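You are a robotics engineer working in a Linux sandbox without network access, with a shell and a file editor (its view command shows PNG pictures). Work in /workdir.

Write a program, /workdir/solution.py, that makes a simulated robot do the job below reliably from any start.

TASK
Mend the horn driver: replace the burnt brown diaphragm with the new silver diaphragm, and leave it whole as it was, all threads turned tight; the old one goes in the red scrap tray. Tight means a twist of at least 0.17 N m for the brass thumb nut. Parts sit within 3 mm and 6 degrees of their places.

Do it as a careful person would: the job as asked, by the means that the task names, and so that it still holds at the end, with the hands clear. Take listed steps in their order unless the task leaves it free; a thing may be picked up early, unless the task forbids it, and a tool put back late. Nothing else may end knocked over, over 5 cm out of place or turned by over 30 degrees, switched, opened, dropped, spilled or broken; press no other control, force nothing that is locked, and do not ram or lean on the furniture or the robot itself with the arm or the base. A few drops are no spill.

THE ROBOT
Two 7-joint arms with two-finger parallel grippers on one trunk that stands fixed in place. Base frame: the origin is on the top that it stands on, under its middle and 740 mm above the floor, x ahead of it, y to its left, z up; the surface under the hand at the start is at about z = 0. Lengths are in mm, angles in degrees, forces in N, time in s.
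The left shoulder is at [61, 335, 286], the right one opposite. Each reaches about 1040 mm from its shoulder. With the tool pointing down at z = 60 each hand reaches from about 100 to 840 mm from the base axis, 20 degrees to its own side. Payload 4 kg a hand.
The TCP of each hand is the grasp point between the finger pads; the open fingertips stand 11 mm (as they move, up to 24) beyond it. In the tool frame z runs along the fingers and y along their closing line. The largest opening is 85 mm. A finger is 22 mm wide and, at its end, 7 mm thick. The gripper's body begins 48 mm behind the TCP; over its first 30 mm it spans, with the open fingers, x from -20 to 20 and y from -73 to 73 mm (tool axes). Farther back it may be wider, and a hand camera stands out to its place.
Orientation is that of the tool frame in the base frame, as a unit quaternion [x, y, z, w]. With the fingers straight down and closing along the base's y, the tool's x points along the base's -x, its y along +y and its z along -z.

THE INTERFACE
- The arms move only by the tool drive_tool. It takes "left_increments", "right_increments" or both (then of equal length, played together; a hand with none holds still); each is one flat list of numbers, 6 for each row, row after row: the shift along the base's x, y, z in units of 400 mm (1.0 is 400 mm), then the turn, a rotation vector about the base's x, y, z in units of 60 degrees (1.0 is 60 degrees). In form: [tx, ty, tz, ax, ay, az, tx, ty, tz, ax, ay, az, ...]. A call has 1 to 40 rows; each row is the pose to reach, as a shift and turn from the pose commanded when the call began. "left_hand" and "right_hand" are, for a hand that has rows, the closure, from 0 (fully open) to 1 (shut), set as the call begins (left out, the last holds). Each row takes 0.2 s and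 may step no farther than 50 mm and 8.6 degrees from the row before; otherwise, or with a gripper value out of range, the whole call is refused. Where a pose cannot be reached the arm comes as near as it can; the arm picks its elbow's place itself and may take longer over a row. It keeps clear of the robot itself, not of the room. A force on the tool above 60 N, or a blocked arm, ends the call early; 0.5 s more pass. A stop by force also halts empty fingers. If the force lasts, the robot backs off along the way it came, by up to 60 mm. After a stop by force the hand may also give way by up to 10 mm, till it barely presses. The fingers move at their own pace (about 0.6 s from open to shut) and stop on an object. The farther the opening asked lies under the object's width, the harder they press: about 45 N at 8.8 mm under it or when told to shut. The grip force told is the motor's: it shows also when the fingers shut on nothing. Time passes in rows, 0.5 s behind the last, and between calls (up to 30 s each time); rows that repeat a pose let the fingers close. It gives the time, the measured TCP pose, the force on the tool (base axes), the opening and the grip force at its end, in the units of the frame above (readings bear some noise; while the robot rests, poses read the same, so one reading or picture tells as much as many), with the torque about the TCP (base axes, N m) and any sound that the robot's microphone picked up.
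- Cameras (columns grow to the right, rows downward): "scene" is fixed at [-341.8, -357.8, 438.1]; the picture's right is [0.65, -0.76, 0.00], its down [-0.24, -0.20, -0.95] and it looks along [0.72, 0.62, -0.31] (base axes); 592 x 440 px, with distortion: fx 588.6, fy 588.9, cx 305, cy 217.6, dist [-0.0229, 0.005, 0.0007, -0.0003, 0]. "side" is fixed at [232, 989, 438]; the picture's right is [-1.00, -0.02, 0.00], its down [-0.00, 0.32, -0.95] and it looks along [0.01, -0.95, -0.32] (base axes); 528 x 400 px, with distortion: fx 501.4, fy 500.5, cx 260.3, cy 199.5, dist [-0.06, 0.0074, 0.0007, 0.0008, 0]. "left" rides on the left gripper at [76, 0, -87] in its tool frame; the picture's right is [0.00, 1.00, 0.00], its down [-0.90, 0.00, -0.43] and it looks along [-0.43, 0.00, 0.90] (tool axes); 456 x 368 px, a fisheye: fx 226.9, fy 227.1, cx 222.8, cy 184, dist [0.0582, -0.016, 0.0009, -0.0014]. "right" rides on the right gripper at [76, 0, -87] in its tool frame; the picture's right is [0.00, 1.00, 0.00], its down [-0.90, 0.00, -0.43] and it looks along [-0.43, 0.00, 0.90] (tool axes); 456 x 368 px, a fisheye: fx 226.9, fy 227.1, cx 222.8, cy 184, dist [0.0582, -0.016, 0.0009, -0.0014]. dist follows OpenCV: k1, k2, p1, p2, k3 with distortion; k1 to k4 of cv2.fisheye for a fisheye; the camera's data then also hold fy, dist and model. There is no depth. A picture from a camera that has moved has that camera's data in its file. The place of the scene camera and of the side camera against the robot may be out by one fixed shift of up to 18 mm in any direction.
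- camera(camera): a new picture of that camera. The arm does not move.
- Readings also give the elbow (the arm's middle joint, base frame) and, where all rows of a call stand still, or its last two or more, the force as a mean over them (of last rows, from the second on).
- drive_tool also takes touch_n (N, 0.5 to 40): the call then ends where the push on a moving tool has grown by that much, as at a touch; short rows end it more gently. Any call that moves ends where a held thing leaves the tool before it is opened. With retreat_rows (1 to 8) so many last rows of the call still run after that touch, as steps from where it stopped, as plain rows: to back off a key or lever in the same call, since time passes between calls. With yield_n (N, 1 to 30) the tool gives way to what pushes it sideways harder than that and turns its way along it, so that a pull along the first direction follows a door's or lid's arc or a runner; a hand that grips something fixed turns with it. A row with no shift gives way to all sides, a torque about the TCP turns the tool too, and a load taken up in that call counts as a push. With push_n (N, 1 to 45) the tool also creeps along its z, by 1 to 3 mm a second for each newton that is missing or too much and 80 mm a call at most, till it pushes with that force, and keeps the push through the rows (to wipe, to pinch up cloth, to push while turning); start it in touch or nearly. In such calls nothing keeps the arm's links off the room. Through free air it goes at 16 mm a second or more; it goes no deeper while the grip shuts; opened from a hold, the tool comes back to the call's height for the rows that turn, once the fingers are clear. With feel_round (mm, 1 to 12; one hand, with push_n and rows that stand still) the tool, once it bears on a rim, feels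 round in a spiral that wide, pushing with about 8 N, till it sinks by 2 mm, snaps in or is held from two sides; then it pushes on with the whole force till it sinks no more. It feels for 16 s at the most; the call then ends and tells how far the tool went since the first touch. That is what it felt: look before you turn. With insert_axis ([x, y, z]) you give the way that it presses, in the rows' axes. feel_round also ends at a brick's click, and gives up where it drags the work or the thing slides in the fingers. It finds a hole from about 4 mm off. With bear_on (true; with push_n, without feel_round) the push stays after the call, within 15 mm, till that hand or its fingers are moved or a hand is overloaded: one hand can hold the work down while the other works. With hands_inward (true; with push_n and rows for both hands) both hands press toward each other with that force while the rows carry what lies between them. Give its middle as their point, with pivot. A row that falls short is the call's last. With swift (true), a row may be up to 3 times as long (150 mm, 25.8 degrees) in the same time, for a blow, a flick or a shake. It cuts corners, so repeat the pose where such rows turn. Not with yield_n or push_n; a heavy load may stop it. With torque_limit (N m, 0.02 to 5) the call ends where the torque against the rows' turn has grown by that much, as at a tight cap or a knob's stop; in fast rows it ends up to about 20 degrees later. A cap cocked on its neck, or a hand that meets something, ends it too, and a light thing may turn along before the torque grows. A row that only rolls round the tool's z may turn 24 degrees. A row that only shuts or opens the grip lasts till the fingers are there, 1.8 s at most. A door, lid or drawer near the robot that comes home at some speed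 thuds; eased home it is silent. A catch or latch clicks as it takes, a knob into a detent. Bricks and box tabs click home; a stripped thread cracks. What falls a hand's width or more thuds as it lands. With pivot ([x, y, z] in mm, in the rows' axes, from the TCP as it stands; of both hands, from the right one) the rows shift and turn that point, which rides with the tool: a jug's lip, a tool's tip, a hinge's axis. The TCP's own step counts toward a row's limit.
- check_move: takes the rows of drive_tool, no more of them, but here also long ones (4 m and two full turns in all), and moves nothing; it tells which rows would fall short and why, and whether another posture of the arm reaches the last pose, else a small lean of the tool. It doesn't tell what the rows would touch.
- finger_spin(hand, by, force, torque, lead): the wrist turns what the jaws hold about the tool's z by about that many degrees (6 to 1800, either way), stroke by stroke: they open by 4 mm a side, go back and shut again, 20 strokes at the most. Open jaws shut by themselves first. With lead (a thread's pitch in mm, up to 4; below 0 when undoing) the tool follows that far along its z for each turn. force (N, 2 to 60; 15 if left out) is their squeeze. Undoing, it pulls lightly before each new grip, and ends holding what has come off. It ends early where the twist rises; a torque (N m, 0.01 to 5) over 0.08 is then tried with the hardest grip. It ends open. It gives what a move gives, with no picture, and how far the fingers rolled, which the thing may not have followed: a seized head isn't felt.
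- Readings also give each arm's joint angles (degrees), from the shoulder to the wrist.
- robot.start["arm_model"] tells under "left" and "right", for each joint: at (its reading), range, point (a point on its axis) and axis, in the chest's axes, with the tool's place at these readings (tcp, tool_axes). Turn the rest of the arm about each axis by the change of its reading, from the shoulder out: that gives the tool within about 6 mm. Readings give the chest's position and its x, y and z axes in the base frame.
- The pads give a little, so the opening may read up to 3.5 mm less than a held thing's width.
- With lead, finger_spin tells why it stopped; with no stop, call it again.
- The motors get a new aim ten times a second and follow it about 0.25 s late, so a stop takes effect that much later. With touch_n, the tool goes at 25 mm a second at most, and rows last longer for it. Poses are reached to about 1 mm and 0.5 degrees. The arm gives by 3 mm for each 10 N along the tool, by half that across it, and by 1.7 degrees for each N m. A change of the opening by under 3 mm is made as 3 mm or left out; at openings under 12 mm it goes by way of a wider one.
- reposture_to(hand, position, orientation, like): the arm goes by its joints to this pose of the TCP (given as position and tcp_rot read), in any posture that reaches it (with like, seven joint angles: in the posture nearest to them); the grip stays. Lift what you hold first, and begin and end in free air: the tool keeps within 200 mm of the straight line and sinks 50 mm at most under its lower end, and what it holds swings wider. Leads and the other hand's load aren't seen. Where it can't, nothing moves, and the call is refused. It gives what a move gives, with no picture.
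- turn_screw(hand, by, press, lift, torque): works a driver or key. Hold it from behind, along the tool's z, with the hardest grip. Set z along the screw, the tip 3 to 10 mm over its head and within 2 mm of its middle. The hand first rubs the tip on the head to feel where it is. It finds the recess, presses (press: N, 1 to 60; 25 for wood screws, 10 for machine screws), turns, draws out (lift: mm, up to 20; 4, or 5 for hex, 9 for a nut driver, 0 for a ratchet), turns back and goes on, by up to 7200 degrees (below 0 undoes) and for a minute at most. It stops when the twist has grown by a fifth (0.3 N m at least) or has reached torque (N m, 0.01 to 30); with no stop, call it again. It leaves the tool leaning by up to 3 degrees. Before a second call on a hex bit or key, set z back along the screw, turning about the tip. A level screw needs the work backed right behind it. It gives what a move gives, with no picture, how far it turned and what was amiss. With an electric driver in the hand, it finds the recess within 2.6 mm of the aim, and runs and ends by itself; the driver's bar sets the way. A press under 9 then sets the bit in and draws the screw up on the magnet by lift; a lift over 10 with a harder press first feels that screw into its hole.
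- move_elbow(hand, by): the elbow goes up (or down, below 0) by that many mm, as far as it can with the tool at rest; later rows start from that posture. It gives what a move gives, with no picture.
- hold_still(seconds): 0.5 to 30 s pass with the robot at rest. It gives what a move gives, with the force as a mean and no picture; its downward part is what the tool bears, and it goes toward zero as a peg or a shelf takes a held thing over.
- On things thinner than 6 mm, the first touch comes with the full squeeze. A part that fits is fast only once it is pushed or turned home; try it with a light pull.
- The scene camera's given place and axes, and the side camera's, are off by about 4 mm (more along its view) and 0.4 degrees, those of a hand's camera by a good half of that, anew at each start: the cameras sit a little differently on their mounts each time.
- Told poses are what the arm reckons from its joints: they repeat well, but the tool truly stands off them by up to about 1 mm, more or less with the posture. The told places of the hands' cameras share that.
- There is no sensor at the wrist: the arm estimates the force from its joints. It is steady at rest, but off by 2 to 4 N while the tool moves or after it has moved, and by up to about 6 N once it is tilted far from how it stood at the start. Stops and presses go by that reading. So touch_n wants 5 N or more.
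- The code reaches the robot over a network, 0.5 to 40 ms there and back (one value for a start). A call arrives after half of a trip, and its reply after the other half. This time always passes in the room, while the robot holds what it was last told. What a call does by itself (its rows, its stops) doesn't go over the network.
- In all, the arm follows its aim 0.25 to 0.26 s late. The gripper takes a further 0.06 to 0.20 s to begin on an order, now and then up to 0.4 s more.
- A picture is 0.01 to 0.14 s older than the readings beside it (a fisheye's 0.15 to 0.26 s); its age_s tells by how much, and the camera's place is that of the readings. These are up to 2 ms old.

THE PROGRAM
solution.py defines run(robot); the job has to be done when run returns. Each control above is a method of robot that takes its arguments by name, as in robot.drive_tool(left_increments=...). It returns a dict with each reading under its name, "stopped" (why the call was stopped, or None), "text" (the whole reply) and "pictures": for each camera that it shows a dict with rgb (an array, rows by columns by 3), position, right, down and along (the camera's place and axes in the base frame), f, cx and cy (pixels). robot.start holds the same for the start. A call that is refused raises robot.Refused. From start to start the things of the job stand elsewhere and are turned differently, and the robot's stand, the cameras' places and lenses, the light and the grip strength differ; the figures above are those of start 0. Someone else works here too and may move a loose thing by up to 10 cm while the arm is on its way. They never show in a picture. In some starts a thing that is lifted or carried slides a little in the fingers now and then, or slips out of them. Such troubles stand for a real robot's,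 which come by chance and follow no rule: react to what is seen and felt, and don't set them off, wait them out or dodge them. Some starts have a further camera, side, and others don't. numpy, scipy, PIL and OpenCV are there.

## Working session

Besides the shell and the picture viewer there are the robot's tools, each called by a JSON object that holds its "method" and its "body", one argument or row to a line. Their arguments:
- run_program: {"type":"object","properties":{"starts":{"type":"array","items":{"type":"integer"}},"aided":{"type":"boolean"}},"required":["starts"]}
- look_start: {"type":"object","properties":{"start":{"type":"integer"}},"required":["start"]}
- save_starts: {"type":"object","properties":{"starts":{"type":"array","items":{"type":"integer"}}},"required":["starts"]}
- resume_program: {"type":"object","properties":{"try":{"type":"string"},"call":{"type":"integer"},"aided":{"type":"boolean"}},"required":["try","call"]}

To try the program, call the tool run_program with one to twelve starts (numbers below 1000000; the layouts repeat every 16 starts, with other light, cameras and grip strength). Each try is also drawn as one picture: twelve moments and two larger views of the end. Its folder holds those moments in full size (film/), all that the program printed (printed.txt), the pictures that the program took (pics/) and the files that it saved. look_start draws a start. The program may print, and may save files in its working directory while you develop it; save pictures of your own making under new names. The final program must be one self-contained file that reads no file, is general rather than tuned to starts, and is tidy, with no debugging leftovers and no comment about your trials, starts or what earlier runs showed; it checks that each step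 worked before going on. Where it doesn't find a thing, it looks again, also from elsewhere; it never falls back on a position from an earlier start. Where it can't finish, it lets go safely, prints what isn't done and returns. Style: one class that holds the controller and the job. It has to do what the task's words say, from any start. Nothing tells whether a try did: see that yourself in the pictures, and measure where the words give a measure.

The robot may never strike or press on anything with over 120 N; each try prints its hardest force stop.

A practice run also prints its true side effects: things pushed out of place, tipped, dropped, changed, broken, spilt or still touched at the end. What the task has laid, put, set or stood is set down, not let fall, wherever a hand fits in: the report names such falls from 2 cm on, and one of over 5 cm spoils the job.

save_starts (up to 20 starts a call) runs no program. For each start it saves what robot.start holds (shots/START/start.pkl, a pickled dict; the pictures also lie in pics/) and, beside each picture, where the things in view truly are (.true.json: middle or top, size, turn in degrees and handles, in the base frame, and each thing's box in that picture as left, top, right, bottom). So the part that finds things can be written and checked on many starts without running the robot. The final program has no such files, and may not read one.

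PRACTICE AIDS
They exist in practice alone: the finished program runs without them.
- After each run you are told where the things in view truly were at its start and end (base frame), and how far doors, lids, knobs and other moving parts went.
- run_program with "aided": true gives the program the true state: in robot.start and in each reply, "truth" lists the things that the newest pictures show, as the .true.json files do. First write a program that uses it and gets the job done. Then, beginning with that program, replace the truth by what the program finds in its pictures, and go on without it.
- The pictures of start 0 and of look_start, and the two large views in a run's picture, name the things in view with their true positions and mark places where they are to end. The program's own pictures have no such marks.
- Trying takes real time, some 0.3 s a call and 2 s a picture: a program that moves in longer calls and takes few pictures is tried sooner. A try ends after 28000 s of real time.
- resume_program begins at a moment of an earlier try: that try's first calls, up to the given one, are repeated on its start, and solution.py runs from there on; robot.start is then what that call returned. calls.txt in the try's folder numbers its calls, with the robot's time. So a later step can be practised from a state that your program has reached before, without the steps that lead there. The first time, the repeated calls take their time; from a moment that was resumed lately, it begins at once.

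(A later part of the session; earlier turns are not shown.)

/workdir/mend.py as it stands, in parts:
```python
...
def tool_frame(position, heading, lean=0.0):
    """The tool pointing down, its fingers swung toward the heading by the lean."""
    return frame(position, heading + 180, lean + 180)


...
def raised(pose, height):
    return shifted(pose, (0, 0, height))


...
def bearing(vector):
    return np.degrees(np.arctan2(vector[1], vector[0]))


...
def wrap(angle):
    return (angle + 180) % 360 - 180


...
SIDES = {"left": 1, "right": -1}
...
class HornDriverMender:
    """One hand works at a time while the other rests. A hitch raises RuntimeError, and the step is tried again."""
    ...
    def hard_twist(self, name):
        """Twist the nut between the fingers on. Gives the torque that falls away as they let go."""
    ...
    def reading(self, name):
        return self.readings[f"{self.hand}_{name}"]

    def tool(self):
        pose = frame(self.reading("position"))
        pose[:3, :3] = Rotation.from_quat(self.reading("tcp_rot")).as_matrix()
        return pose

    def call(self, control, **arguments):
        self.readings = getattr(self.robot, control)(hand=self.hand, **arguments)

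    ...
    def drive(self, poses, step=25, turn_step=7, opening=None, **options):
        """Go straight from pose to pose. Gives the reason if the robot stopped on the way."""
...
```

{"method": "run_program", "body": {
  "starts": [96,97,98,99,100,101,102,103,105,106,108,111]
}}

```text
start 96: the program ran to its end; ended at 3288 s after 1268 calls; force stops 0; side effects: none; picture: runs/023_start96/film.png
truly, at the start (base frame, mm): horn driver magnet middle [191.0, 131.0, 41.0], turned -115.0 degrees; new silver diaphragm middle [354.0, 288.0, 8.0], turned 84.0 degrees; blue clamp ring middle [191.0, 131.0, 61.0], turned -115.0 degrees; black back cover middle [191.0, 131.0, 74.0], turned -115.0 degrees; brass thumb nut middle [206.0, 88.0, 83.0], turned -115.0 degrees; brass thumb nut middle [234.0, 146.0, 83.0], turned -115.0 degrees; brass thumb nut middle [176.0, 174.0, 83.0], turned -115.0 degrees; brass thumb nut middle [148.0, 115.0, 83.0], turned -115.0 degrees; burnt brown diaphragm middle [191.0, 131.0, 51.0], turned -115.0 degrees; red scrap tray top [379.0, -9.0, 4.0], turned -12.0 degrees; red scrap tray middle [379.0, -9.0, 15.0], turned -12.0 degrees; leaflet middle [598.0, 157.0, 133.0], turned -90.0 degrees
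truly, at the end (base frame, mm): horn driver magnet middle [191.0, 131.0, 41.0], turned -116.0 degrees; new silver diaphragm middle [191.0, 132.0, 51.0], turned -115.0 degrees; blue clamp ring middle [191.0, 131.0, 61.0], turned -117.0 degrees; black back cover middle [191.0, 131.0, 74.0], turned -116.0 degrees; brass thumb nut middle [206.0, 88.0, 83.0], turned -106.0 degrees; brass thumb nut middle [234.0, 146.0, 83.0], turned -118.0 degrees; brass thumb nut middle [176.0, 174.0, 83.0], turned -102.0 degrees; brass thumb nut middle [148.0, 116.0, 83.0], turned -95.0 degrees; burnt brown diaphragm middle [381.0, -8.0, 12.0], turned -121.0 degrees; red scrap tray top [379.0, -9.0, 4.0], turned -12.0 degrees
The horn driver is mended.

start 97: the program ran to its end; ended at 3347 s after 1297 calls; force stops 0; side effects: none; picture: runs/023_start97/film.png
truly, at the start (base frame, mm): horn driver magnet middle [585.0, -108.0, 41.0], turned 66.0 degrees; new silver diaphragm middle [456.0, 37.0, 8.0], turned -20.0 degrees; blue clamp ring middle [585.0, -108.0, 61.0], turned 66.0 degrees; black back cover middle [585.0, -108.0, 74.0], turned 66.0 degrees; brass thumb nut middle [568.0, -65.0, 83.0], turned 66.0 degrees; brass thumb nut middle [542.0, -125.0, 83.0], turned 66.0 degrees; brass thumb nut middle [601.0, -151.0, 83.0], turned 66.0 degrees; brass thumb nut middle [627.0, -91.0, 83.0], turned 66.0 degrees; burnt brown diaphragm middle [585.0, -108.0, 51.0], turned 66.0 degrees; red scrap tray top [979.0, 3.0, 4.0], turned -1.0 degrees; leaflet middle [690.0, 221.0, 133.0], turned -10.0 degrees
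truly, at the end (base frame, mm): horn driver magnet middle [585.0, -107.0, 41.0], turned 66.0 degrees; new silver diaphragm middle [585.0, -107.0, 51.0], turned 66.0 degrees; blue clamp ring middle [585.0, -108.0, 61.0], turned 66.0 degrees; black back cover middle [584.0, -108.0, 74.0], turned 66.0 degrees; brass thumb nut middle [568.0, -65.0, 83.0], turned 96.0 degrees; brass thumb nut middle [542.0, -124.0, 83.0], turned -100.0 degrees; brass thumb nut middle [602.0, -150.0, 83.0], turned -59.0 degrees; brass thumb nut middle [628.0, -91.0, 83.0], turned 46.0 degrees; burnt brown diaphragm middle [989.0, 0.0, 12.0], turned 119.0 degrees; red scrap tray top [979.0, 3.0, 4.0], turned -1.0 degrees
The horn driver is mended.

start 98: the program ran to its end; ended at 3205 s after 1224 calls; force stops 0; side effects: none; picture: runs/023_start98/film.png
truly, at the start (base frame, mm): horn driver magnet middle [495.0, -58.0, 41.0], turned -13.0 degrees; new silver diaphragm middle [419.0, 139.0, 8.0], turned -178.0 degrees; blue clamp ring middle [495.0, -58.0, 61.0], turned -13.0 degrees; black back cover middle [495.0, -58.0, 74.0], turned -13.0 degrees; brass thumb nut middle [534.0, -34.0, 83.0], turned -13.0 degrees; brass thumb nut middle [470.0, -19.0, 83.0], turned -13.0 degrees; brass thumb nut middle [456.0, -83.0, 83.0], turned -13.0 degrees; brass thumb nut middle [519.0, -97.0, 83.0], turned -13.0 degrees; burnt brown diaphragm middle [495.0, -58.0, 51.0], turned -13.0 degrees; red scrap tray top [725.0, -15.0, 4.0], turned -26.0 degrees; leaflet middle [578.0, 288.0, 133.0], turned -9.0 degrees; red scrap tray middle [725.0, -15.0, 15.0], turned -26.0 degrees
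truly, at the end (base frame, mm): horn driver magnet middle [495.0, -58.0, 41.0], turned -13.0 degrees; new silver diaphragm middle [495.0, -59.0, 51.0], turned -13.0 degrees; blue clamp ring middle [494.0, -59.0, 61.0], turned -13.0 degrees; yellow damping pad middle [495.0, -58.0, 67.0], turned -14.0 degrees; black back cover middle [495.0, -59.0, 74.0], turned -13.0 degrees; brass thumb nut middle [534.0, -34.0, 83.0], turned -179.0 degrees; brass thumb nut middle [471.0, -19.0, 83.0], turned -176.0 degrees; brass thumb nut middle [456.0, -82.0, 83.0], turned 170.0 degrees; brass thumb nut middle [519.0, -97.0, 83.0], turned -2.0 degrees; burnt brown diaphragm middle [729.0, -13.0, 12.0], turned 30.0 degrees; red scrap tray top [725.0, -15.0, 4.0], turned -26.0 degrees
The horn driver is mended.

start 99: the program ran to its end; ended at 3331 s after 1299 calls; force stops 0; side effects: none; picture: runs/023_start99/film.png
truly, at the start (base frame, mm): horn driver magnet middle [317.0, 122.0, 41.0], turned -125.0 degrees; new silver diaphragm middle [344.0, 364.0, 8.0], turned -143.0 degrees; blue clamp ring middle [317.0, 122.0, 61.0], turned -125.0 degrees; black back cover middle [317.0, 122.0, 74.0], turned -125.0 degrees; brass thumb nut middle [325.0, 77.0, 83.0], turned -125.0 degrees; brass thumb nut middle [362.0, 130.0, 83.0], turned -125.0 degrees; brass thumb nut middle [309.0, 167.0, 83.0], turned -125.0 degrees; brass thumb nut middle [272.0, 114.0, 83.0], turned -125.0 degrees; burnt brown diaphragm middle [317.0, 122.0, 51.0], turned -125.0 degrees; red scrap tray top [302.0, -108.0, 4.0], turned -95.0 degrees; leaflet middle [588.0, 348.0, 133.0], turned -98.0 degrees; red scrap tray middle [302.0, -108.0, 15.0], turned -95.0 degrees
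truly, at the end (base frame, mm): horn driver magnet middle [317.0, 122.0, 41.0], turned -125.0 degrees; new silver diaphragm middle [317.0, 122.0, 51.0], turned -125.0 degrees; blue clamp ring middle [317.0, 121.0, 61.0], turned -125.0 degrees; yellow damping pad middle [317.0, 121.0, 67.0], turned -125.0 degrees; black back cover middle [317.0, 123.0, 74.0], turned -125.0 degrees; brass thumb nut middle [325.0, 77.0, 83.0], turned 9.0 degrees; brass thumb nut middle [362.0, 130.0, 83.0], turned 24.0 degrees; brass thumb nut middle [309.0, 167.0, 83.0], turned -80.0 degrees; brass thumb nut middle [272.0, 114.0, 83.0], turned 42.0 degrees; burnt brown diaphragm middle [303.0, -108.0, 12.0], turned -150.0 degrees; red scrap tray top [302.0, -108.0, 4.0], turned -95.0 degrees
The horn driver is mended.

start 100: the program ran to its end; ended at 3326 s after 1266 calls; force stops 0; side effects: none; picture: runs/023_start100/film.png
truly, at the start (base frame, mm): horn driver magnet middle [250.0, 131.0, 41.0], turned -112.0 degrees; new silver diaphragm middle [231.0, 337.0, 8.0], turned 179.0 degrees; blue clamp ring middle [250.0, 131.0, 61.0], turned -112.0 degrees; black back cover middle [250.0, 131.0, 74.0], turned -112.0 degrees; brass thumb nut middle [268.0, 88.0, 83.0], turned -112.0 degrees; brass thumb nut middle [292.0, 149.0, 83.0], turned -112.0 degrees; brass thumb nut middle [232.0, 173.0, 83.0], turned -112.0 degrees; brass thumb nut middle [208.0, 113.0, 83.0], turned -112.0 degrees; burnt brown diaphragm middle [250.0, 131.0, 51.0], turned -112.0 degrees; red scrap tray top [347.0, -150.0, 4.0], turned -87.0 degrees; leaflet middle [505.0, 196.0, 133.0], turned -98.0 degrees; red scrap tray middle [347.0, -150.0, 15.0], turned -87.0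 degrees
truly, at the end (base frame, mm): horn driver magnet middle [250.0, 131.0, 41.0], turned -112.0 degrees; new silver diaphragm middle [250.0, 130.0, 51.0], turned -112.0 degrees; blue clamp ring middle [249.0, 131.0, 61.0], turned -113.0 degrees; black back cover middle [249.0, 131.0, 74.0], turned -113.0 degrees; brass thumb nut middle [268.0, 89.0, 83.0], turned -84.0 degrees; brass thumb nut middle [292.0, 149.0, 83.0], turned -129.0 degrees; brass thumb nut middle [232.0, 173.0, 83.0], turned -109.0 degrees; brass thumb nut middle [207.0, 113.0, 83.0], turned -73.0 degrees; burnt brown diaphragm middle [348.0, -150.0, 12.0], turned -150.0 degrees; red scrap tray top [347.0, -150.0, 4.0], turned -87.0 degrees
The horn driver is mended.

start 101: the program ran to its end; ended at 3337 s after 1302 calls; force stops 0; side effects: none; picture: runs/023_start101/film.png
truly, at the start (base frame, mm): horn driver magnet middle [277.0, 129.0, 41.0], turned -129.0 degrees; new silver diaphragm middle [247.0, 363.0, 8.0], turned -45.0 degrees; blue clamp ring middle [277.0, 129.0, 61.0], turned -129.0 degrees; black back cover middle [277.0, 129.0, 74.0], turned -129.0 degrees; brass thumb nut middle [281.0, 83.0, 83.0], turned -129.0 degrees; brass thumb nut middle [323.0, 134.0, 83.0], turned -129.0 degrees; brass thumb nut middle [272.0, 175.0, 83.0], turned -129.0 degrees; brass thumb nut middle [231.0, 125.0, 83.0], turned -129.0 degrees; burnt brown diaphragm middle [277.0, 129.0, 51.0], turned -129.0 degrees; red scrap tray top [217.0, -89.0, 4.0], turned -88.0 degrees; leaflet middle [520.0, 351.0, 133.0], turned -103.0 degrees; red scrap tray middle [217.0, -89.0, 15.0], turned -88.0 degrees; horn flare middle [584.0, -267.0, 49.0], turned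 -88.0 degrees
truly, at the end (base frame, mm): horn driver magnet middle [277.0, 129.0, 41.0], turned -129.0 degrees; new silver diaphragm middle [277.0, 130.0, 51.0], turned -129.0 degrees; blue clamp ring middle [277.0, 129.0, 61.0], turned -129.0 degrees; black back cover middle [276.0, 129.0, 74.0], turned -129.0 degrees; brass thumb nut middle [281.0, 83.0, 83.0], turned -32.0 degrees; brass thumb nut middle [323.0, 133.0, 83.0], turned -123.0 degrees; brass thumb nut middle [272.0, 175.0, 83.0], turned 169.0 degrees; brass thumb nut middle [231.0, 124.0, 83.0], turned -160.0 degrees; burnt brown diaphragm middle [218.0, -88.0, 12.0], turned -120.0 degrees; red scrap tray top [217.0, -89.0, 4.0], turned -88.0 degrees
The horn driver is mended.

start 102: the program ran to its end; ended at 3777 s after 1505 calls; force stops 0; side effects: none; picture: runs/023_start102/film.png
truly, at the start (base frame, mm): horn driver magnet middle [243.0, 109.0, 41.0], turned 136.0 degrees; new silver diaphragm middle [412.0, 304.0, 8.0], turned 30.0 degrees; blue clamp ring middle [243.0, 109.0, 61.0], turned 136.0 degrees; black back cover middle [243.0, 109.0, 74.0], turned 136.0 degrees; brass thumb nut middle [197.0, 108.0, 83.0], turned 136.0 degrees; brass thumb nut middle [244.0, 63.0, 83.0], turned 136.0 degrees; brass thumb nut middle [289.0, 110.0, 83.0], turned 136.0 degrees; brass thumb nut middle [242.0, 155.0, 83.0], turned 136.0 degrees; burnt brown diaphragm middle [243.0, 109.0, 51.0], turned 136.0 degrees; red scrap tray top [39.0, -148.0, 4.0], turned -137.0 degrees; leaflet middle [529.0, -33.0, 133.0], turned -156.0 degrees
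truly, at the end (base frame, mm): horn driver magnet middle [245.0, 107.0, 41.0], turned 133.0 degrees; new silver diaphragm middle [244.0, 107.0, 51.0], turned 133.0 degrees; blue clamp ring middle [245.0, 108.0, 61.0], turned 133.0 degrees; black back cover middle [245.0, 107.0, 74.0], turned 134.0 degrees; brass thumb nut middle [199.0, 109.0, 83.0], turned 4.0 degrees; brass thumb nut middle [243.0, 61.0, 83.0], turned -57.0 degrees; brass thumb nut middle [291.0, 106.0, 83.0], turned -2.0 degrees; brass thumb nut middle [246.0, 153.0, 83.0], turned -19.0 degrees; burnt brown diaphragm middle [38.0, -150.0, 12.0], turned 30.0 degrees; red scrap tray top [39.0, -148.0, 4.0], turned -137.0 degrees
Hitch in 'screw on nut 3': the nut 3 has slipped away
Hitch in 'screw on nut 3': something lies on the spot that was free
The horn driver is mended.

start 103: the program ran to its end; ended at 3531 s after 1389 calls; force stops 0; side effects: none; picture: runs/023_start103/film.png
truly, at the start (base frame, mm): horn driver magnet middle [304.0, 117.0, 41.0], turned -113.0 degrees; new silver diaphragm middle [206.0, 315.0, 8.0], turned 97.0 degrees; blue clamp ring middle [304.0, 117.0, 61.0], turned -113.0 degrees; black back cover middle [304.0, 117.0, 74.0], turned -113.0 degrees; brass thumb nut middle [321.0, 75.0, 83.0], turned -113.0 degrees; brass thumb nut middle [346.0, 134.0, 83.0], turned -113.0 degrees; brass thumb nut middle [286.0, 160.0, 83.0], turned -113.0 degrees; brass thumb nut middle [261.0, 100.0, 83.0], turned -113.0 degrees; burnt brown diaphragm middle [304.0, 117.0, 51.0], turned -113.0 degrees; red scrap tray top [277.0, -125.0, 4.0], turned -88.0 degrees; leaflet middle [572.0, 272.0, 133.0], turned -101.0 degrees; red scrap tray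 middle [277.0, -125.0, 15.0], turned -88.0 degrees; horn flare middle [644.0, -301.0, 49.0], turned -88.0 degrees
truly, at the end (base frame, mm): horn driver magnet middle [304.0, 117.0, 41.0], turned -114.0 degrees; new silver diaphragm middle [304.0, 117.0, 51.0], turned -114.0 degrees; blue clamp ring middle [304.0, 117.0, 61.0], turned -115.0 degrees; black back cover middle [304.0, 117.0, 74.0], turned -114.0 degrees; brass thumb nut middle [320.0, 74.0, 83.0], turned -99.0 degrees; brass thumb nut middle [346.0, 133.0, 83.0], turned -133.0 degrees; brass thumb nut middle [287.0, 160.0, 83.0], turned -154.0 degrees; brass thumb nut middle [261.0, 100.0, 83.0], turned -88.0 degrees; burnt brown diaphragm middle [278.0, -127.0, 12.0], turned -60.0 degrees; red scrap tray top [277.0, -125.0, 4.0], turned -88.0 degrees
The horn driver is mended.

start 105: the program ran to its end; ended at 3296 s after 1237 calls; force stops 0; side effects: none; picture: runs/023_start105/film.png
truly, at the start (base frame, mm): horn driver magnet middle [600.0, -16.0, 41.0], turned 40.0 degrees; new silver diaphragm middle [759.0, -20.0, 8.0], turned -41.0 degrees; blue clamp ring middle [600.0, -16.0, 61.0], turned 40.0 degrees; black back cover middle [600.0, -16.0, 74.0], turned 40.0 degrees; brass thumb nut middle [604.0, 30.0, 83.0], turned 40.0 degrees; brass thumb nut middle [554.0, -11.0, 83.0], turned 40.0 degrees; brass thumb nut middle [595.0, -61.0, 83.0], turned 40.0 degrees; brass thumb nut middle [645.0, -20.0, 83.0], turned 40.0 degrees; burnt brown diaphragm middle [600.0, -16.0, 51.0], turned 40.0 degrees; red scrap tray top [978.0, 24.0, 4.0], turned 4.0 degrees; leaflet middle [640.0, 308.0, 133.0], turned 9.0 degrees
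truly, at the end (base frame, mm): horn driver magnet middle [600.0, -15.0, 41.0], turned 39.0 degrees; new silver diaphragm middle [599.0, -15.0, 51.0], turned 40.0 degrees; blue clamp ring middle [600.0, -15.0, 61.0], turned 39.0 degrees; yellow damping pad middle [600.0, -15.0, 67.0], turned 39.0 degrees; black back cover middle [600.0, -15.0, 74.0], turned 39.0 degrees; brass thumb nut middle [604.0, 30.0, 83.0], turned 60.0 degrees; brass thumb nut middle [554.0, -11.0, 83.0], turned 52.0 degrees; brass thumb nut middle [595.0, -61.0, 83.0], turned 95.0 degrees; brass thumb nut middle [645.0, -20.0, 83.0], turned 19.0 degrees; burnt brown diaphragm middle [987.0, 21.0, 12.0], turned 25.0 degrees; red scrap tray top [978.0, 23.0, 4.0], turned 4.0 degrees
The horn driver is mended.

start 106: the program ran to its end; ended at 3408 s after 1325 calls; force stops 0; side effects: none; picture: runs/023_start106/film.png
truly, at the start (base frame, mm): horn driver magnet middle [537.0, -113.0, 41.0], turned -17.0 degrees; new silver diaphragm middle [615.0, 75.0, 8.0], turned -138.0 degrees; blue clamp ring middle [537.0, -113.0, 61.0], turned -17.0 degrees; black back cover middle [537.0, -113.0, 74.0], turned -17.0 degrees; brass thumb nut middle [578.0, -92.0, 83.0], turned -17.0 degrees; brass thumb nut middle [516.0, -73.0, 83.0], turned -17.0 degrees; brass thumb nut middle [497.0, -135.0, 83.0], turned -17.0 degrees; brass thumb nut middle [559.0, -154.0, 83.0], turned -17.0 degrees; burnt brown diaphragm middle [537.0, -113.0, 51.0], turned -17.0 degrees; red scrap tray top [893.0, 67.0, 4.0], turned 7.0 degrees; leaflet middle [598.0, 373.0, 133.0], turned 10.0 degrees
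truly, at the end (base frame, mm): horn driver magnet middle [538.0, -113.0, 41.0], turned -17.0 degrees; new silver diaphragm middle [538.0, -113.0, 51.0], turned -17.0 degrees; blue clamp ring middle [538.0, -114.0, 61.0], turned -17.0 degrees; yellow damping pad middle [538.0, -114.0, 67.0], turned -17.0 degrees; black back cover middle [538.0, -114.0, 74.0], turned -17.0 degrees; brass thumb nut middle [578.0, -92.0, 83.0], turned 122.0 degrees; brass thumb nut middle [516.0, -72.0, 83.0], turned 84.0 degrees; brass thumb nut middle [497.0, -134.0, 83.0], turned -169.0 degrees; brass thumb nut middle [559.0, -154.0, 83.0], turned 124.0 degrees; burnt brown diaphragm middle [900.0, 65.0, 12.0], turned 122.0 degrees; red scrap tray top [893.0, 67.0, 4.0], turned 7.0 degrees
The horn driver is mended.

start 108: the program ran to its end; ended at 4040 s after 1698 calls; force stops 0; side effects: none; picture: runs/023_start108/film.png
truly, at the start (base frame, mm): horn driver magnet middle [535.0, -233.0, 41.0], turned -30.0 degrees; new silver diaphragm middle [595.0, -52.0, 8.0], turned 84.0 degrees; blue clamp ring middle [535.0, -233.0, 61.0], turned -30.0 degrees; black back cover middle [535.0, -233.0, 74.0], turned -30.0 degrees; brass thumb nut middle [579.0, -220.0, 83.0], turned -30.0 degrees; brass thumb nut middle [522.0, -188.0, 83.0], turned -30.0 degrees; brass thumb nut middle [490.0, -245.0, 83.0], turned -30.0 degrees; brass thumb nut middle [547.0, -277.0, 83.0], turned -30.0 degrees; burnt brown diaphragm middle [535.0, -233.0, 51.0], turned -30.0 degrees; red scrap tray top [910.0, -149.0, 4.0], turned -6.0 degrees; leaflet middle [680.0, 217.0, 133.0], turned 0.0 degrees
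truly, at the end (base frame, mm): horn driver magnet middle [535.0, -233.0, 41.0], turned -31.0 degrees; new silver diaphragm middle [535.0, -232.0, 51.0], turned -31.0 degrees; blue clamp ring middle [535.0, -232.0, 61.0], turned -31.0 degrees; black back cover middle [535.0, -233.0, 74.0], turned -31.0 degrees; brass thumb nut middle [579.0, -221.0, 83.0], turned 132.0 degrees; brass thumb nut middle [523.0, -188.0, 83.0], turned -37.0 degrees; brass thumb nut middle [490.0, -244.0, 83.0], turned 142.0 degrees; brass thumb nut middle [546.0, -277.0, 83.0], turned 129.0 degrees; burnt brown diaphragm middle [916.0, -147.0, 12.0], turned 0.0 degrees; red scrap tray top [910.0, -149.0, 4.0], turned -6.0 degrees
Hitch in 'fit the ring': the ring has slid in the fingers
Hitch in 'tighten the nuts': nut 4 doesn't get tight
The horn driver is mended.

start 111: the program ran to its end; ended at 3310 s after 1231 calls; force stops 0; side effects: none; picture: runs/023_start111/film.png
truly, at the start (base frame, mm): horn driver magnet middle [643.0, -22.0, 41.0], turned 57.0 degrees; new silver diaphragm middle [454.0, 31.0, 8.0], turned 88.0 degrees; blue clamp ring middle [643.0, -22.0, 61.0], turned 57.0 degrees; black back cover middle [643.0, -22.0, 74.0], turned 57.0 degrees; brass thumb nut middle [633.0, 23.0, 83.0], turned 57.0 degrees; brass thumb nut middle [598.0, -32.0, 83.0], turned 57.0 degrees; brass thumb nut middle [653.0, -67.0, 83.0], turned 57.0 degrees; brass thumb nut middle [688.0, -12.0, 83.0], turned 57.0 degrees; burnt brown diaphragm middle [643.0, -22.0, 51.0], turned 57.0 degrees; red scrap tray top [827.0, 9.0, 4.0], turned 2.0 degrees; leaflet middle [556.0, 333.0, 133.0], turned 3.0 degrees
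truly, at the end (base frame, mm): horn driver magnet middle [643.0, -21.0, 41.0], turned 57.0 degrees; new silver diaphragm middle [643.0, -21.0, 51.0], turned 57.0 degrees; blue clamp ring middle [643.0, -21.0, 61.0], turned 58.0 degrees; black back cover middle [642.0, -21.0, 74.0], turned 57.0 degrees; brass thumb nut middle [633.0, 24.0, 83.0], turned 113.0 degrees; brass thumb nut middle [598.0, -31.0, 83.0], turned 74.0 degrees; brass thumb nut middle [652.0, -66.0, 83.0], turned 42.0 degrees; brass thumb nut middle [688.0, -12.0, 83.0], turned 30.0 degrees; burnt brown diaphragm middle [833.0, 13.0, 12.0], turned 30.0 degrees; red scrap tray top [827.0, 9.0, 4.0], turned 2.0 degrees
The horn driver is mended.
```

```bash
cd /workdir; ls runs/023_start102 runs/023_start102/film; tail -12 runs/023_start108/calls.txt | cut -c1-220; grep -il "crack\|thud" runs/023_start*/calls.txt; cmp mend.py solution.py && echo same
```

```text
runs/023_start102:
calls.txt
film
film.png
pics
printed.txt
solution.py

runs/023_start102/film:
00_0s.png
01_48s.png
02_100s.png
03_141s.png
04_350s.png
05_704s.png
06_1325s.png
07_1854s.png
08_2431s.png
09_2851s.png
10_3357s.png
11_3777s.png
1687 4018.9 s drive_tool
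1688 4020.4 s drive_tool
1689 4022.1 s drive_tool
1690 4023.6 s drive_tool
1691 4025.9 s drive_tool
1692 4027.4 s drive_tool
1693 4029.1 s drive_tool
1694 4031.3 s drive_tool
1695 4032.3 s hold_still
1696 4032.3 s camera
1697 4038.0 s drive_tool
1698 4039.9 s reposture_to
same
```

View /workdir/runs/023_start102/film.png

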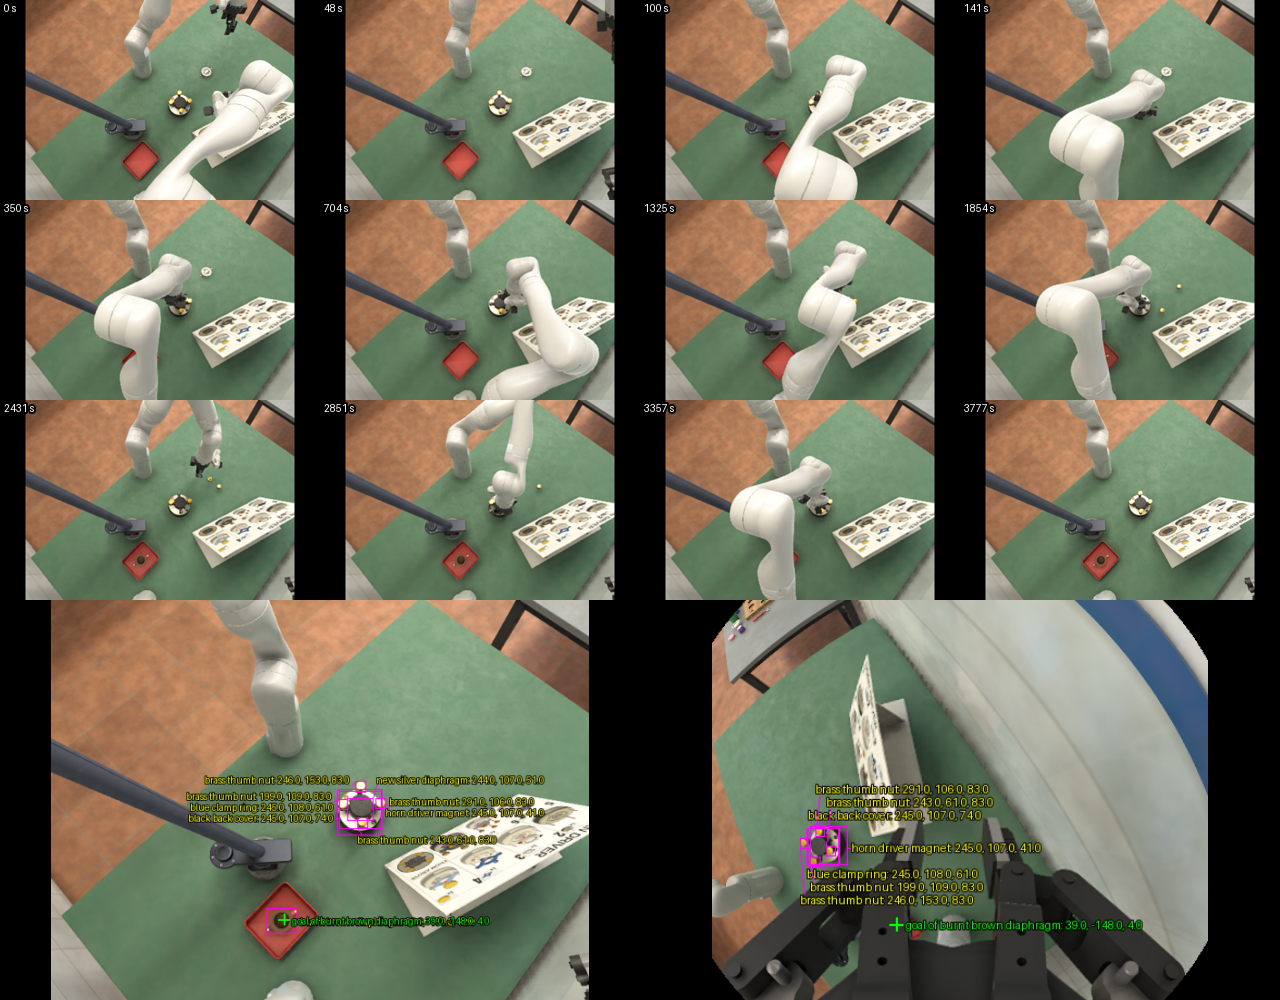

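```bash
cd /workdir && ls runs/023_start108/pics | sort -n | tail -2 && cat > probe.py <<'E'


def run(robot):
    m = HornDriverMender.__new__(HornDriverMender)
    m.robot, m.held = robot, None
    m.readings = robot.hold_still(seconds=0.5)
    m.hand = min(SIDES, key=lambda h: m.readings[h + "_position"][2])

    def things():
        t = robot.camera(camera=m.hand)["truth"]
        t = t if isinstance(t, list) else t["things"]
        return [x for x in t if "nut" in x["name"]], [x for x in t if "magnet" in x["name"]][0]

    def angle(c):
        nuts, d = things()
        return wrap(min(nuts, key=lambda x: np.linalg.norm(np.array(x["centre"]) - c))["yaw"] - d["yaw"])

    def rows(turn, n=3, **k):
        r = robot.drive_tool(**{m.hand + "_increments": [v for i in range(n) for v in (0, 0, 0, 0, 0, turn * (i + 1) / n / 60)]}, **k)
        m.readings = robot.hold_still(seconds=1.0)
        return m.reading("torque")[2]

    heading = bearing(m.tool()[:, 0])
    for nut in things()[0]:
        c = np.array(nut["centre"], float)
        target = tool_frame((c[0], c[1], 110), heading)
        m.drive([raised(target, 30)], opening=36)
        a0 = angle(c)
        m.drive([target], step=3)
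        zero = rows(0, 5, **{m.hand + "_hand": 1.0})
        on = [round(rows(-2) - zero, 2) for _ in range(6)]
        free = rows(0, 5, **{m.hand + "_hand": 0.6}) - zero
        a1 = angle(c)
        zero = rows(0, 5, **{m.hand + "_hand": 1.0})
        off = []
        for step in (2, 2, 2, 4, 10, 10, 15, 15):
            off.append((round(rows(step) - zero, 2), int(wrap(angle(c) - a1))))
        rows(0, 5, **{m.hand + "_hand": 0.6})
        print(c[:2], "on", on, "let go", round(free, 2), "nut moved", wrap(a1 - a0), "| off (torque, nut angle)", off)
        m.drive([raised(m.tool(), 30)], step=6)
E
cat mend.py probe.py > solution.py && python -c "import solution"
```

```text
1755_right.json
1755_right.png
```

{"method": "resume_program", "body": {
  "try": "023_start108",
  "call": 1695,
  "aided": true
}}

```text
start 108: the program ran to its end; ended at 4260 s after 198 calls; force stops 0; side effects: none; picture: runs/024_start108/film.png
truly, at the start (base frame, mm): horn driver magnet middle [535.0, -233.0, 41.0], turned -30.0 degrees; new silver diaphragm middle [595.0, -52.0, 8.0], turned 84.0 degrees; blue clamp ring middle [535.0, -233.0, 61.0], turned -30.0 degrees; black back cover middle [535.0, -233.0, 74.0], turned -30.0 degrees; brass thumb nut middle [579.0, -220.0, 83.0], turned -30.0 degrees; brass thumb nut middle [522.0, -188.0, 83.0], turned -30.0 degrees; brass thumb nut middle [490.0, -245.0, 83.0], turned -30.0 degrees; brass thumb nut middle [547.0, -277.0, 83.0], turned -30.0 degrees; burnt brown diaphragm middle [535.0, -233.0, 51.0], turned -30.0 degrees; red scrap tray top [910.0, -149.0, 4.0], turned -6.0 degrees; leaflet middle [680.0, 217.0, 133.0], turned 0.0 degrees
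truly, at the end (base frame, mm): horn driver magnet middle [535.0, -233.0, 41.0], turned -31.0 degrees; new silver diaphragm middle [535.0, -232.0, 51.0], turned -31.0 degrees; blue clamp ring middle [535.0, -232.0, 61.0], turned -31.0 degrees; black back cover middle [535.0, -233.0, 74.0], turned -31.0 degrees; brass thumb nut middle [579.0, -221.0, 83.0], turned 136.0 degrees; brass thumb nut middle [523.0, -188.0, 83.0], turned -35.0 degrees; brass thumb nut middle [490.0, -244.0, 83.0], turned -169.0 degrees; brass thumb nut middle [546.0, -277.0, 83.0], turned 132.0 degrees; burnt brown diaphragm middle [916.0, -147.0, 12.0], turned 0.0 degrees; red scrap tray top [910.0, -149.0, 4.0], turned -6.0 degrees; red scrap tray middle [910.0, -149.0, 15.0], turned -6.0 degrees
[ 579. -221.] on [0.33, -0.09, 0.16, 0.23, 0.14, -0.1] let go -0.04 nut moved -1.0 | off (torque, nut angle) [(-0.03, 0), (0.08, 1), (-0.05, 1), (-0.05, 2), (0.13, 3), (-0.01, 3), (0.07, 4), (-0.23, 4)]
[ 523. -188.] on [0.08, 0.31, 0.37, 0.34, 0.25, 0.47] let go 0.1 nut moved -2.0 | off (torque, nut angle) [(-0.11, 0), (0.23, 1), (-0.07, 1), (0.04, 2), (-0.03, 2), (0.09, 3), (0.03, 3), (0.06, 4)]
[ 490. -244.] on [0.03, 0.06, 0.45, 0.29, 0.56, 0.56] let go 0.27 nut moved -2.0 | off (torque, nut angle) [(-0.03, 0), (-0.23, 1), (-0.33, 1), (-0.35, 2), (0.01, 11), (-0.58, 21), (-0.28, 36), (-0.29, 51)]
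[ 546. -277.] on [0.44, 0.26, 0.39, 0.0, 0.44, -0.03] let go 0.06 nut moved -2.0 | off (torque, nut angle) [(-0.12, 0), (0.09, 1), (-0.03, 1), (0.22, 2), (-0.02, 2), (-0.22, 3), (-0.15, 3), (-0.13, 4)]
```

```bash
cd /workdir && cp mend.py solution.py && cmp solution.py runs/023_start108/solution.py && echo "same as the version of batch 023"; cat t25.py; grep -n "#" solution.py | cut -c1-170
```

```text
same as the version of batch 023
from ev import *
import re
for s in sys.argv[2:]:
    r=f'{sys.argv[1]}_start{s}'; L=lines(r); o=''
    i0=[i for i,l in enumerate(L) if '> tighten' in l]
    if not i0: continue
    for i in range(i0[0],len(L)):
        l=L[i]
        if '> tighten' in l: o+='\n  T'
        q=re.search(r'> reach_for \(nut (\d)',l)
        if q: o+=f' n{q[1]}:'
        q=re.search(r'rolled: (-?\d+)',l)
        if q: o+=q[1]+('!' if 'torque asked' in l else '')
        q=re.search(r'< hard_twist (\S+)',l)
        if q: o+=q[1].replace('0.','.')+','
    print(s,o)
21:# ---------------------------------------------------------------------------------------- geometry
106:# ------------------------------------------------------------------------------------------ things
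109:STUD_ANGLES = (45, 225, 135, 315)       # in the crosswise order in which the nuts are worked
111:RUN_DOWN = 1900                         # degrees that a nut goes on freely
164:SETTLING_TILTS = {0: (0, 10), 73: (73,), 90: (90, 115), 180: (180,)}     # where a nut rests: from where it gets there
190:# ------------------------------------------------------------------------------------------- robot
194:REACH = (258, 729)                      # from shoulder to wrist
196:TRUNK = (((0, 0), 62, 125), ((55, 0), 40, 125), ((0, 0), 35, 265))     # upright cylinders: place, radius, height
198:NUT_DISTANCE = 240                      # from the driver, at which the nuts are best set down
199:RELAY_COST = 2                          # of setting a thing down to take it anew, against the strain of poses
202:FREE_HEIGHT = 400                       # above all that stands on the table
204:# Places of the wrist about its shoulder: inward swing, distance, height, the tool's twist and lean.
209:# The table is mapped in square cells. What isn't seen to be bare counts as this high.
232:    if toppled(pose):       # across the head or from end to end, also with the edges of the pads
255:# ------------------------------------------------------------------------------------------ vision
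257:LEVEL, ANY_HEIGHT, ANY_WAY = np.eye(6)[[0, 1, 5]], np.eye(6)[[0, 1, 2, 5]], np.eye(6)    # how a fit may move a thing
519:# --------------------------------------------------------------------------------------------- job
532:        self.mounts = {}                                    # corrections of the hands' cameras
533:        self.bare = np.zeros(CELLS.shape[:2], bool)         # cells with nothing unknown on them
534:        self.open_air = ~self.bare                          # cells well away from where a wall may stand
536:        self.loose = {}                                     # poses of the things that stand by themselves
537:        self.surroundings = {}                              # cells that were bare in the last picture of each
540:        self.aim = np.eye(4)                                # the tool's pose that is being worked toward
541:        self.shunned = []                                   # hands and aims that have led to a hitch
543:    # ------------------------------------------------------------------------------------- the job
706:    # ------------------------------------------------------------------------------------ handling
881:    # ------------------------------------------------------------------------------------ planning
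953:        if self.perched(name) and name not in NUTS:     # close the fingers along its level line
1045:    # ------------------------------------------------------------------------------------- looking
1236:    # -------------------------------------------------------------------------------------- moving
1313:        if ends[:, 4].min() < 10 and ends[:, 4].max() > 12:     # twist the tool while it leans little
```

```bash
cd /workdir && python - <<'E'
s=open('probe.py').read()
s=s[:s.index('    heading = bearing')]+'''    heading = bearing(m.tool()[:, 0])
    for nut in things()[0]:
        c = np.array(nut["centre"], float)
        target = tool_frame((c[0], c[1], 110), heading)
        m.drive([raised(target, 30)], opening=36)
        air = [m.hard_twist("nut 1") for _ in range(8)]
        a0 = angle(c)
        m.drive([target], step=3)
        m.call("finger_spin", by=60, lead=0.8, force=15, torque=0.2)
        text = " ".join(l for l in m.readings["text"].split("\\n") if not l.startswith(("left", "right", "time", "chest")))
        a1 = angle(c)
        m.drive([target], step=3)
        on = [m.hard_twist("nut 1") for _ in range(8)]
        a2 = angle(c)
        print(c[:2], text[:230], "| nut moved", wrap(a1 - a0))
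        print("   twist on nut", np.round(on, 2), f"mean {np.mean(on):.2f}; nut moved", wrap(a2 - a1), "| in free air", np.round(air, 2), f"mean {np.mean(air):.2f}")
        m.drive([raised(m.tool(), 30)], step=6)
'''
open('probe2.py','w').write(s)
E
cat mend.py probe2.py > solution.py && python -c "import solution"
```

```text
(no output)
```

{"method": "resume_program", "body": {
  "try": "023_start108",
  "call": 1695,
  "aided": true
}}

```text
start 108: the program ran to its end; ended at 4589 s after 290 calls; force stops 0; side effects: none; picture: runs/025_start108/film.png
truly, at the start (base frame, mm): horn driver magnet middle [535.0, -233.0, 41.0], turned -30.0 degrees; new silver diaphragm middle [595.0, -52.0, 8.0], turned 84.0 degrees; blue clamp ring middle [535.0, -233.0, 61.0], turned -30.0 degrees; black back cover middle [535.0, -233.0, 74.0], turned -30.0 degrees; brass thumb nut middle [579.0, -220.0, 83.0], turned -30.0 degrees; brass thumb nut middle [522.0, -188.0, 83.0], turned -30.0 degrees; brass thumb nut middle [490.0, -245.0, 83.0], turned -30.0 degrees; brass thumb nut middle [547.0, -277.0, 83.0], turned -30.0 degrees; burnt brown diaphragm middle [535.0, -233.0, 51.0], turned -30.0 degrees; red scrap tray top [910.0, -149.0, 4.0], turned -6.0 degrees; leaflet middle [680.0, 217.0, 133.0], turned 0.0 degrees
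truly, at the end (base frame, mm): horn driver magnet middle [535.0, -233.0, 41.0], turned -31.0 degrees; new silver diaphragm middle [535.0, -232.0, 51.0], turned -32.0 degrees; blue clamp ring middle [535.0, -232.0, 61.0], turned -31.0 degrees; black back cover middle [535.0, -233.0, 74.0], turned -32.0 degrees; brass thumb nut middle [579.0, -222.0, 83.0], turned 128.0 degrees; brass thumb nut middle [524.0, -188.0, 83.0], turned -41.0 degrees; brass thumb nut middle [490.0, -243.0, 83.0], turned 138.0 degrees; brass thumb nut middle [545.0, -277.0, 83.0], turned 123.0 degrees; burnt brown diaphragm middle [916.0, -147.0, 12.0], turned 0.0 degrees; red scrap tray top [910.0, -149.0, 4.0], turned -6.0 degrees; red scrap tray middle [910.0, -149.0, 15.0], turned -6.0 degrees
[ 579. -221.] fingers rolled: 17.0 strokes: 2 stopped: the twist at the wrist rose to the torque asked for | nut moved 0.0
   twist on nut [0.28 0.03 0.14 0.16 0.15 0.16 0.22 0.12] mean 0.16; nut moved -3.0 | in free air [-0.02  0.02  0.01  0.01  0.02  0.    0.   -0.02] mean 0.00
[ 523. -188.] fingers rolled: 0.0 strokes: 2 stopped: the twist at the wrist rose to the torque asked for | nut moved 0.0
   twist on nut [0.42 0.21 0.21 0.21 0.33 0.37 0.33 0.42] mean 0.31; nut moved -4.0 | in free air [-0.02  0.    0.   -0.01  0.01 -0.01 -0.01  0.01] mean -0.00
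[ 490. -244.] fingers rolled: 7.0 strokes: 2 stopped: the twist at the wrist rose to the torque asked for | nut moved 1.0
   twist on nut [0.3  0.4  0.25 0.17 0.22 0.38 0.25 0.05] mean 0.25; nut moved -5.0 | in free air [-0.02  0.01 -0.01  0.02  0.03 -0.01 -0.02  0.  ] mean 0.00
[ 546. -277.] fingers rolled: 56.0 strokes: 4 stopped: the twist at the wrist rose to the torque asked for | nut moved -1.0
   twist on nut [0.23 0.38 0.08 0.15 0.27 0.21 0.16 0.18] mean 0.21; nut moved -5.0 | in free air [ 0.   -0.02  0.01  0.01  0.01 -0.01 -0.01  0.  ] mean -0.00
```

```bash
cd /workdir && cp mend.py solution.py && cmp solution.py runs/023_start108/solution.py && echo restored
```

```text
restored
```

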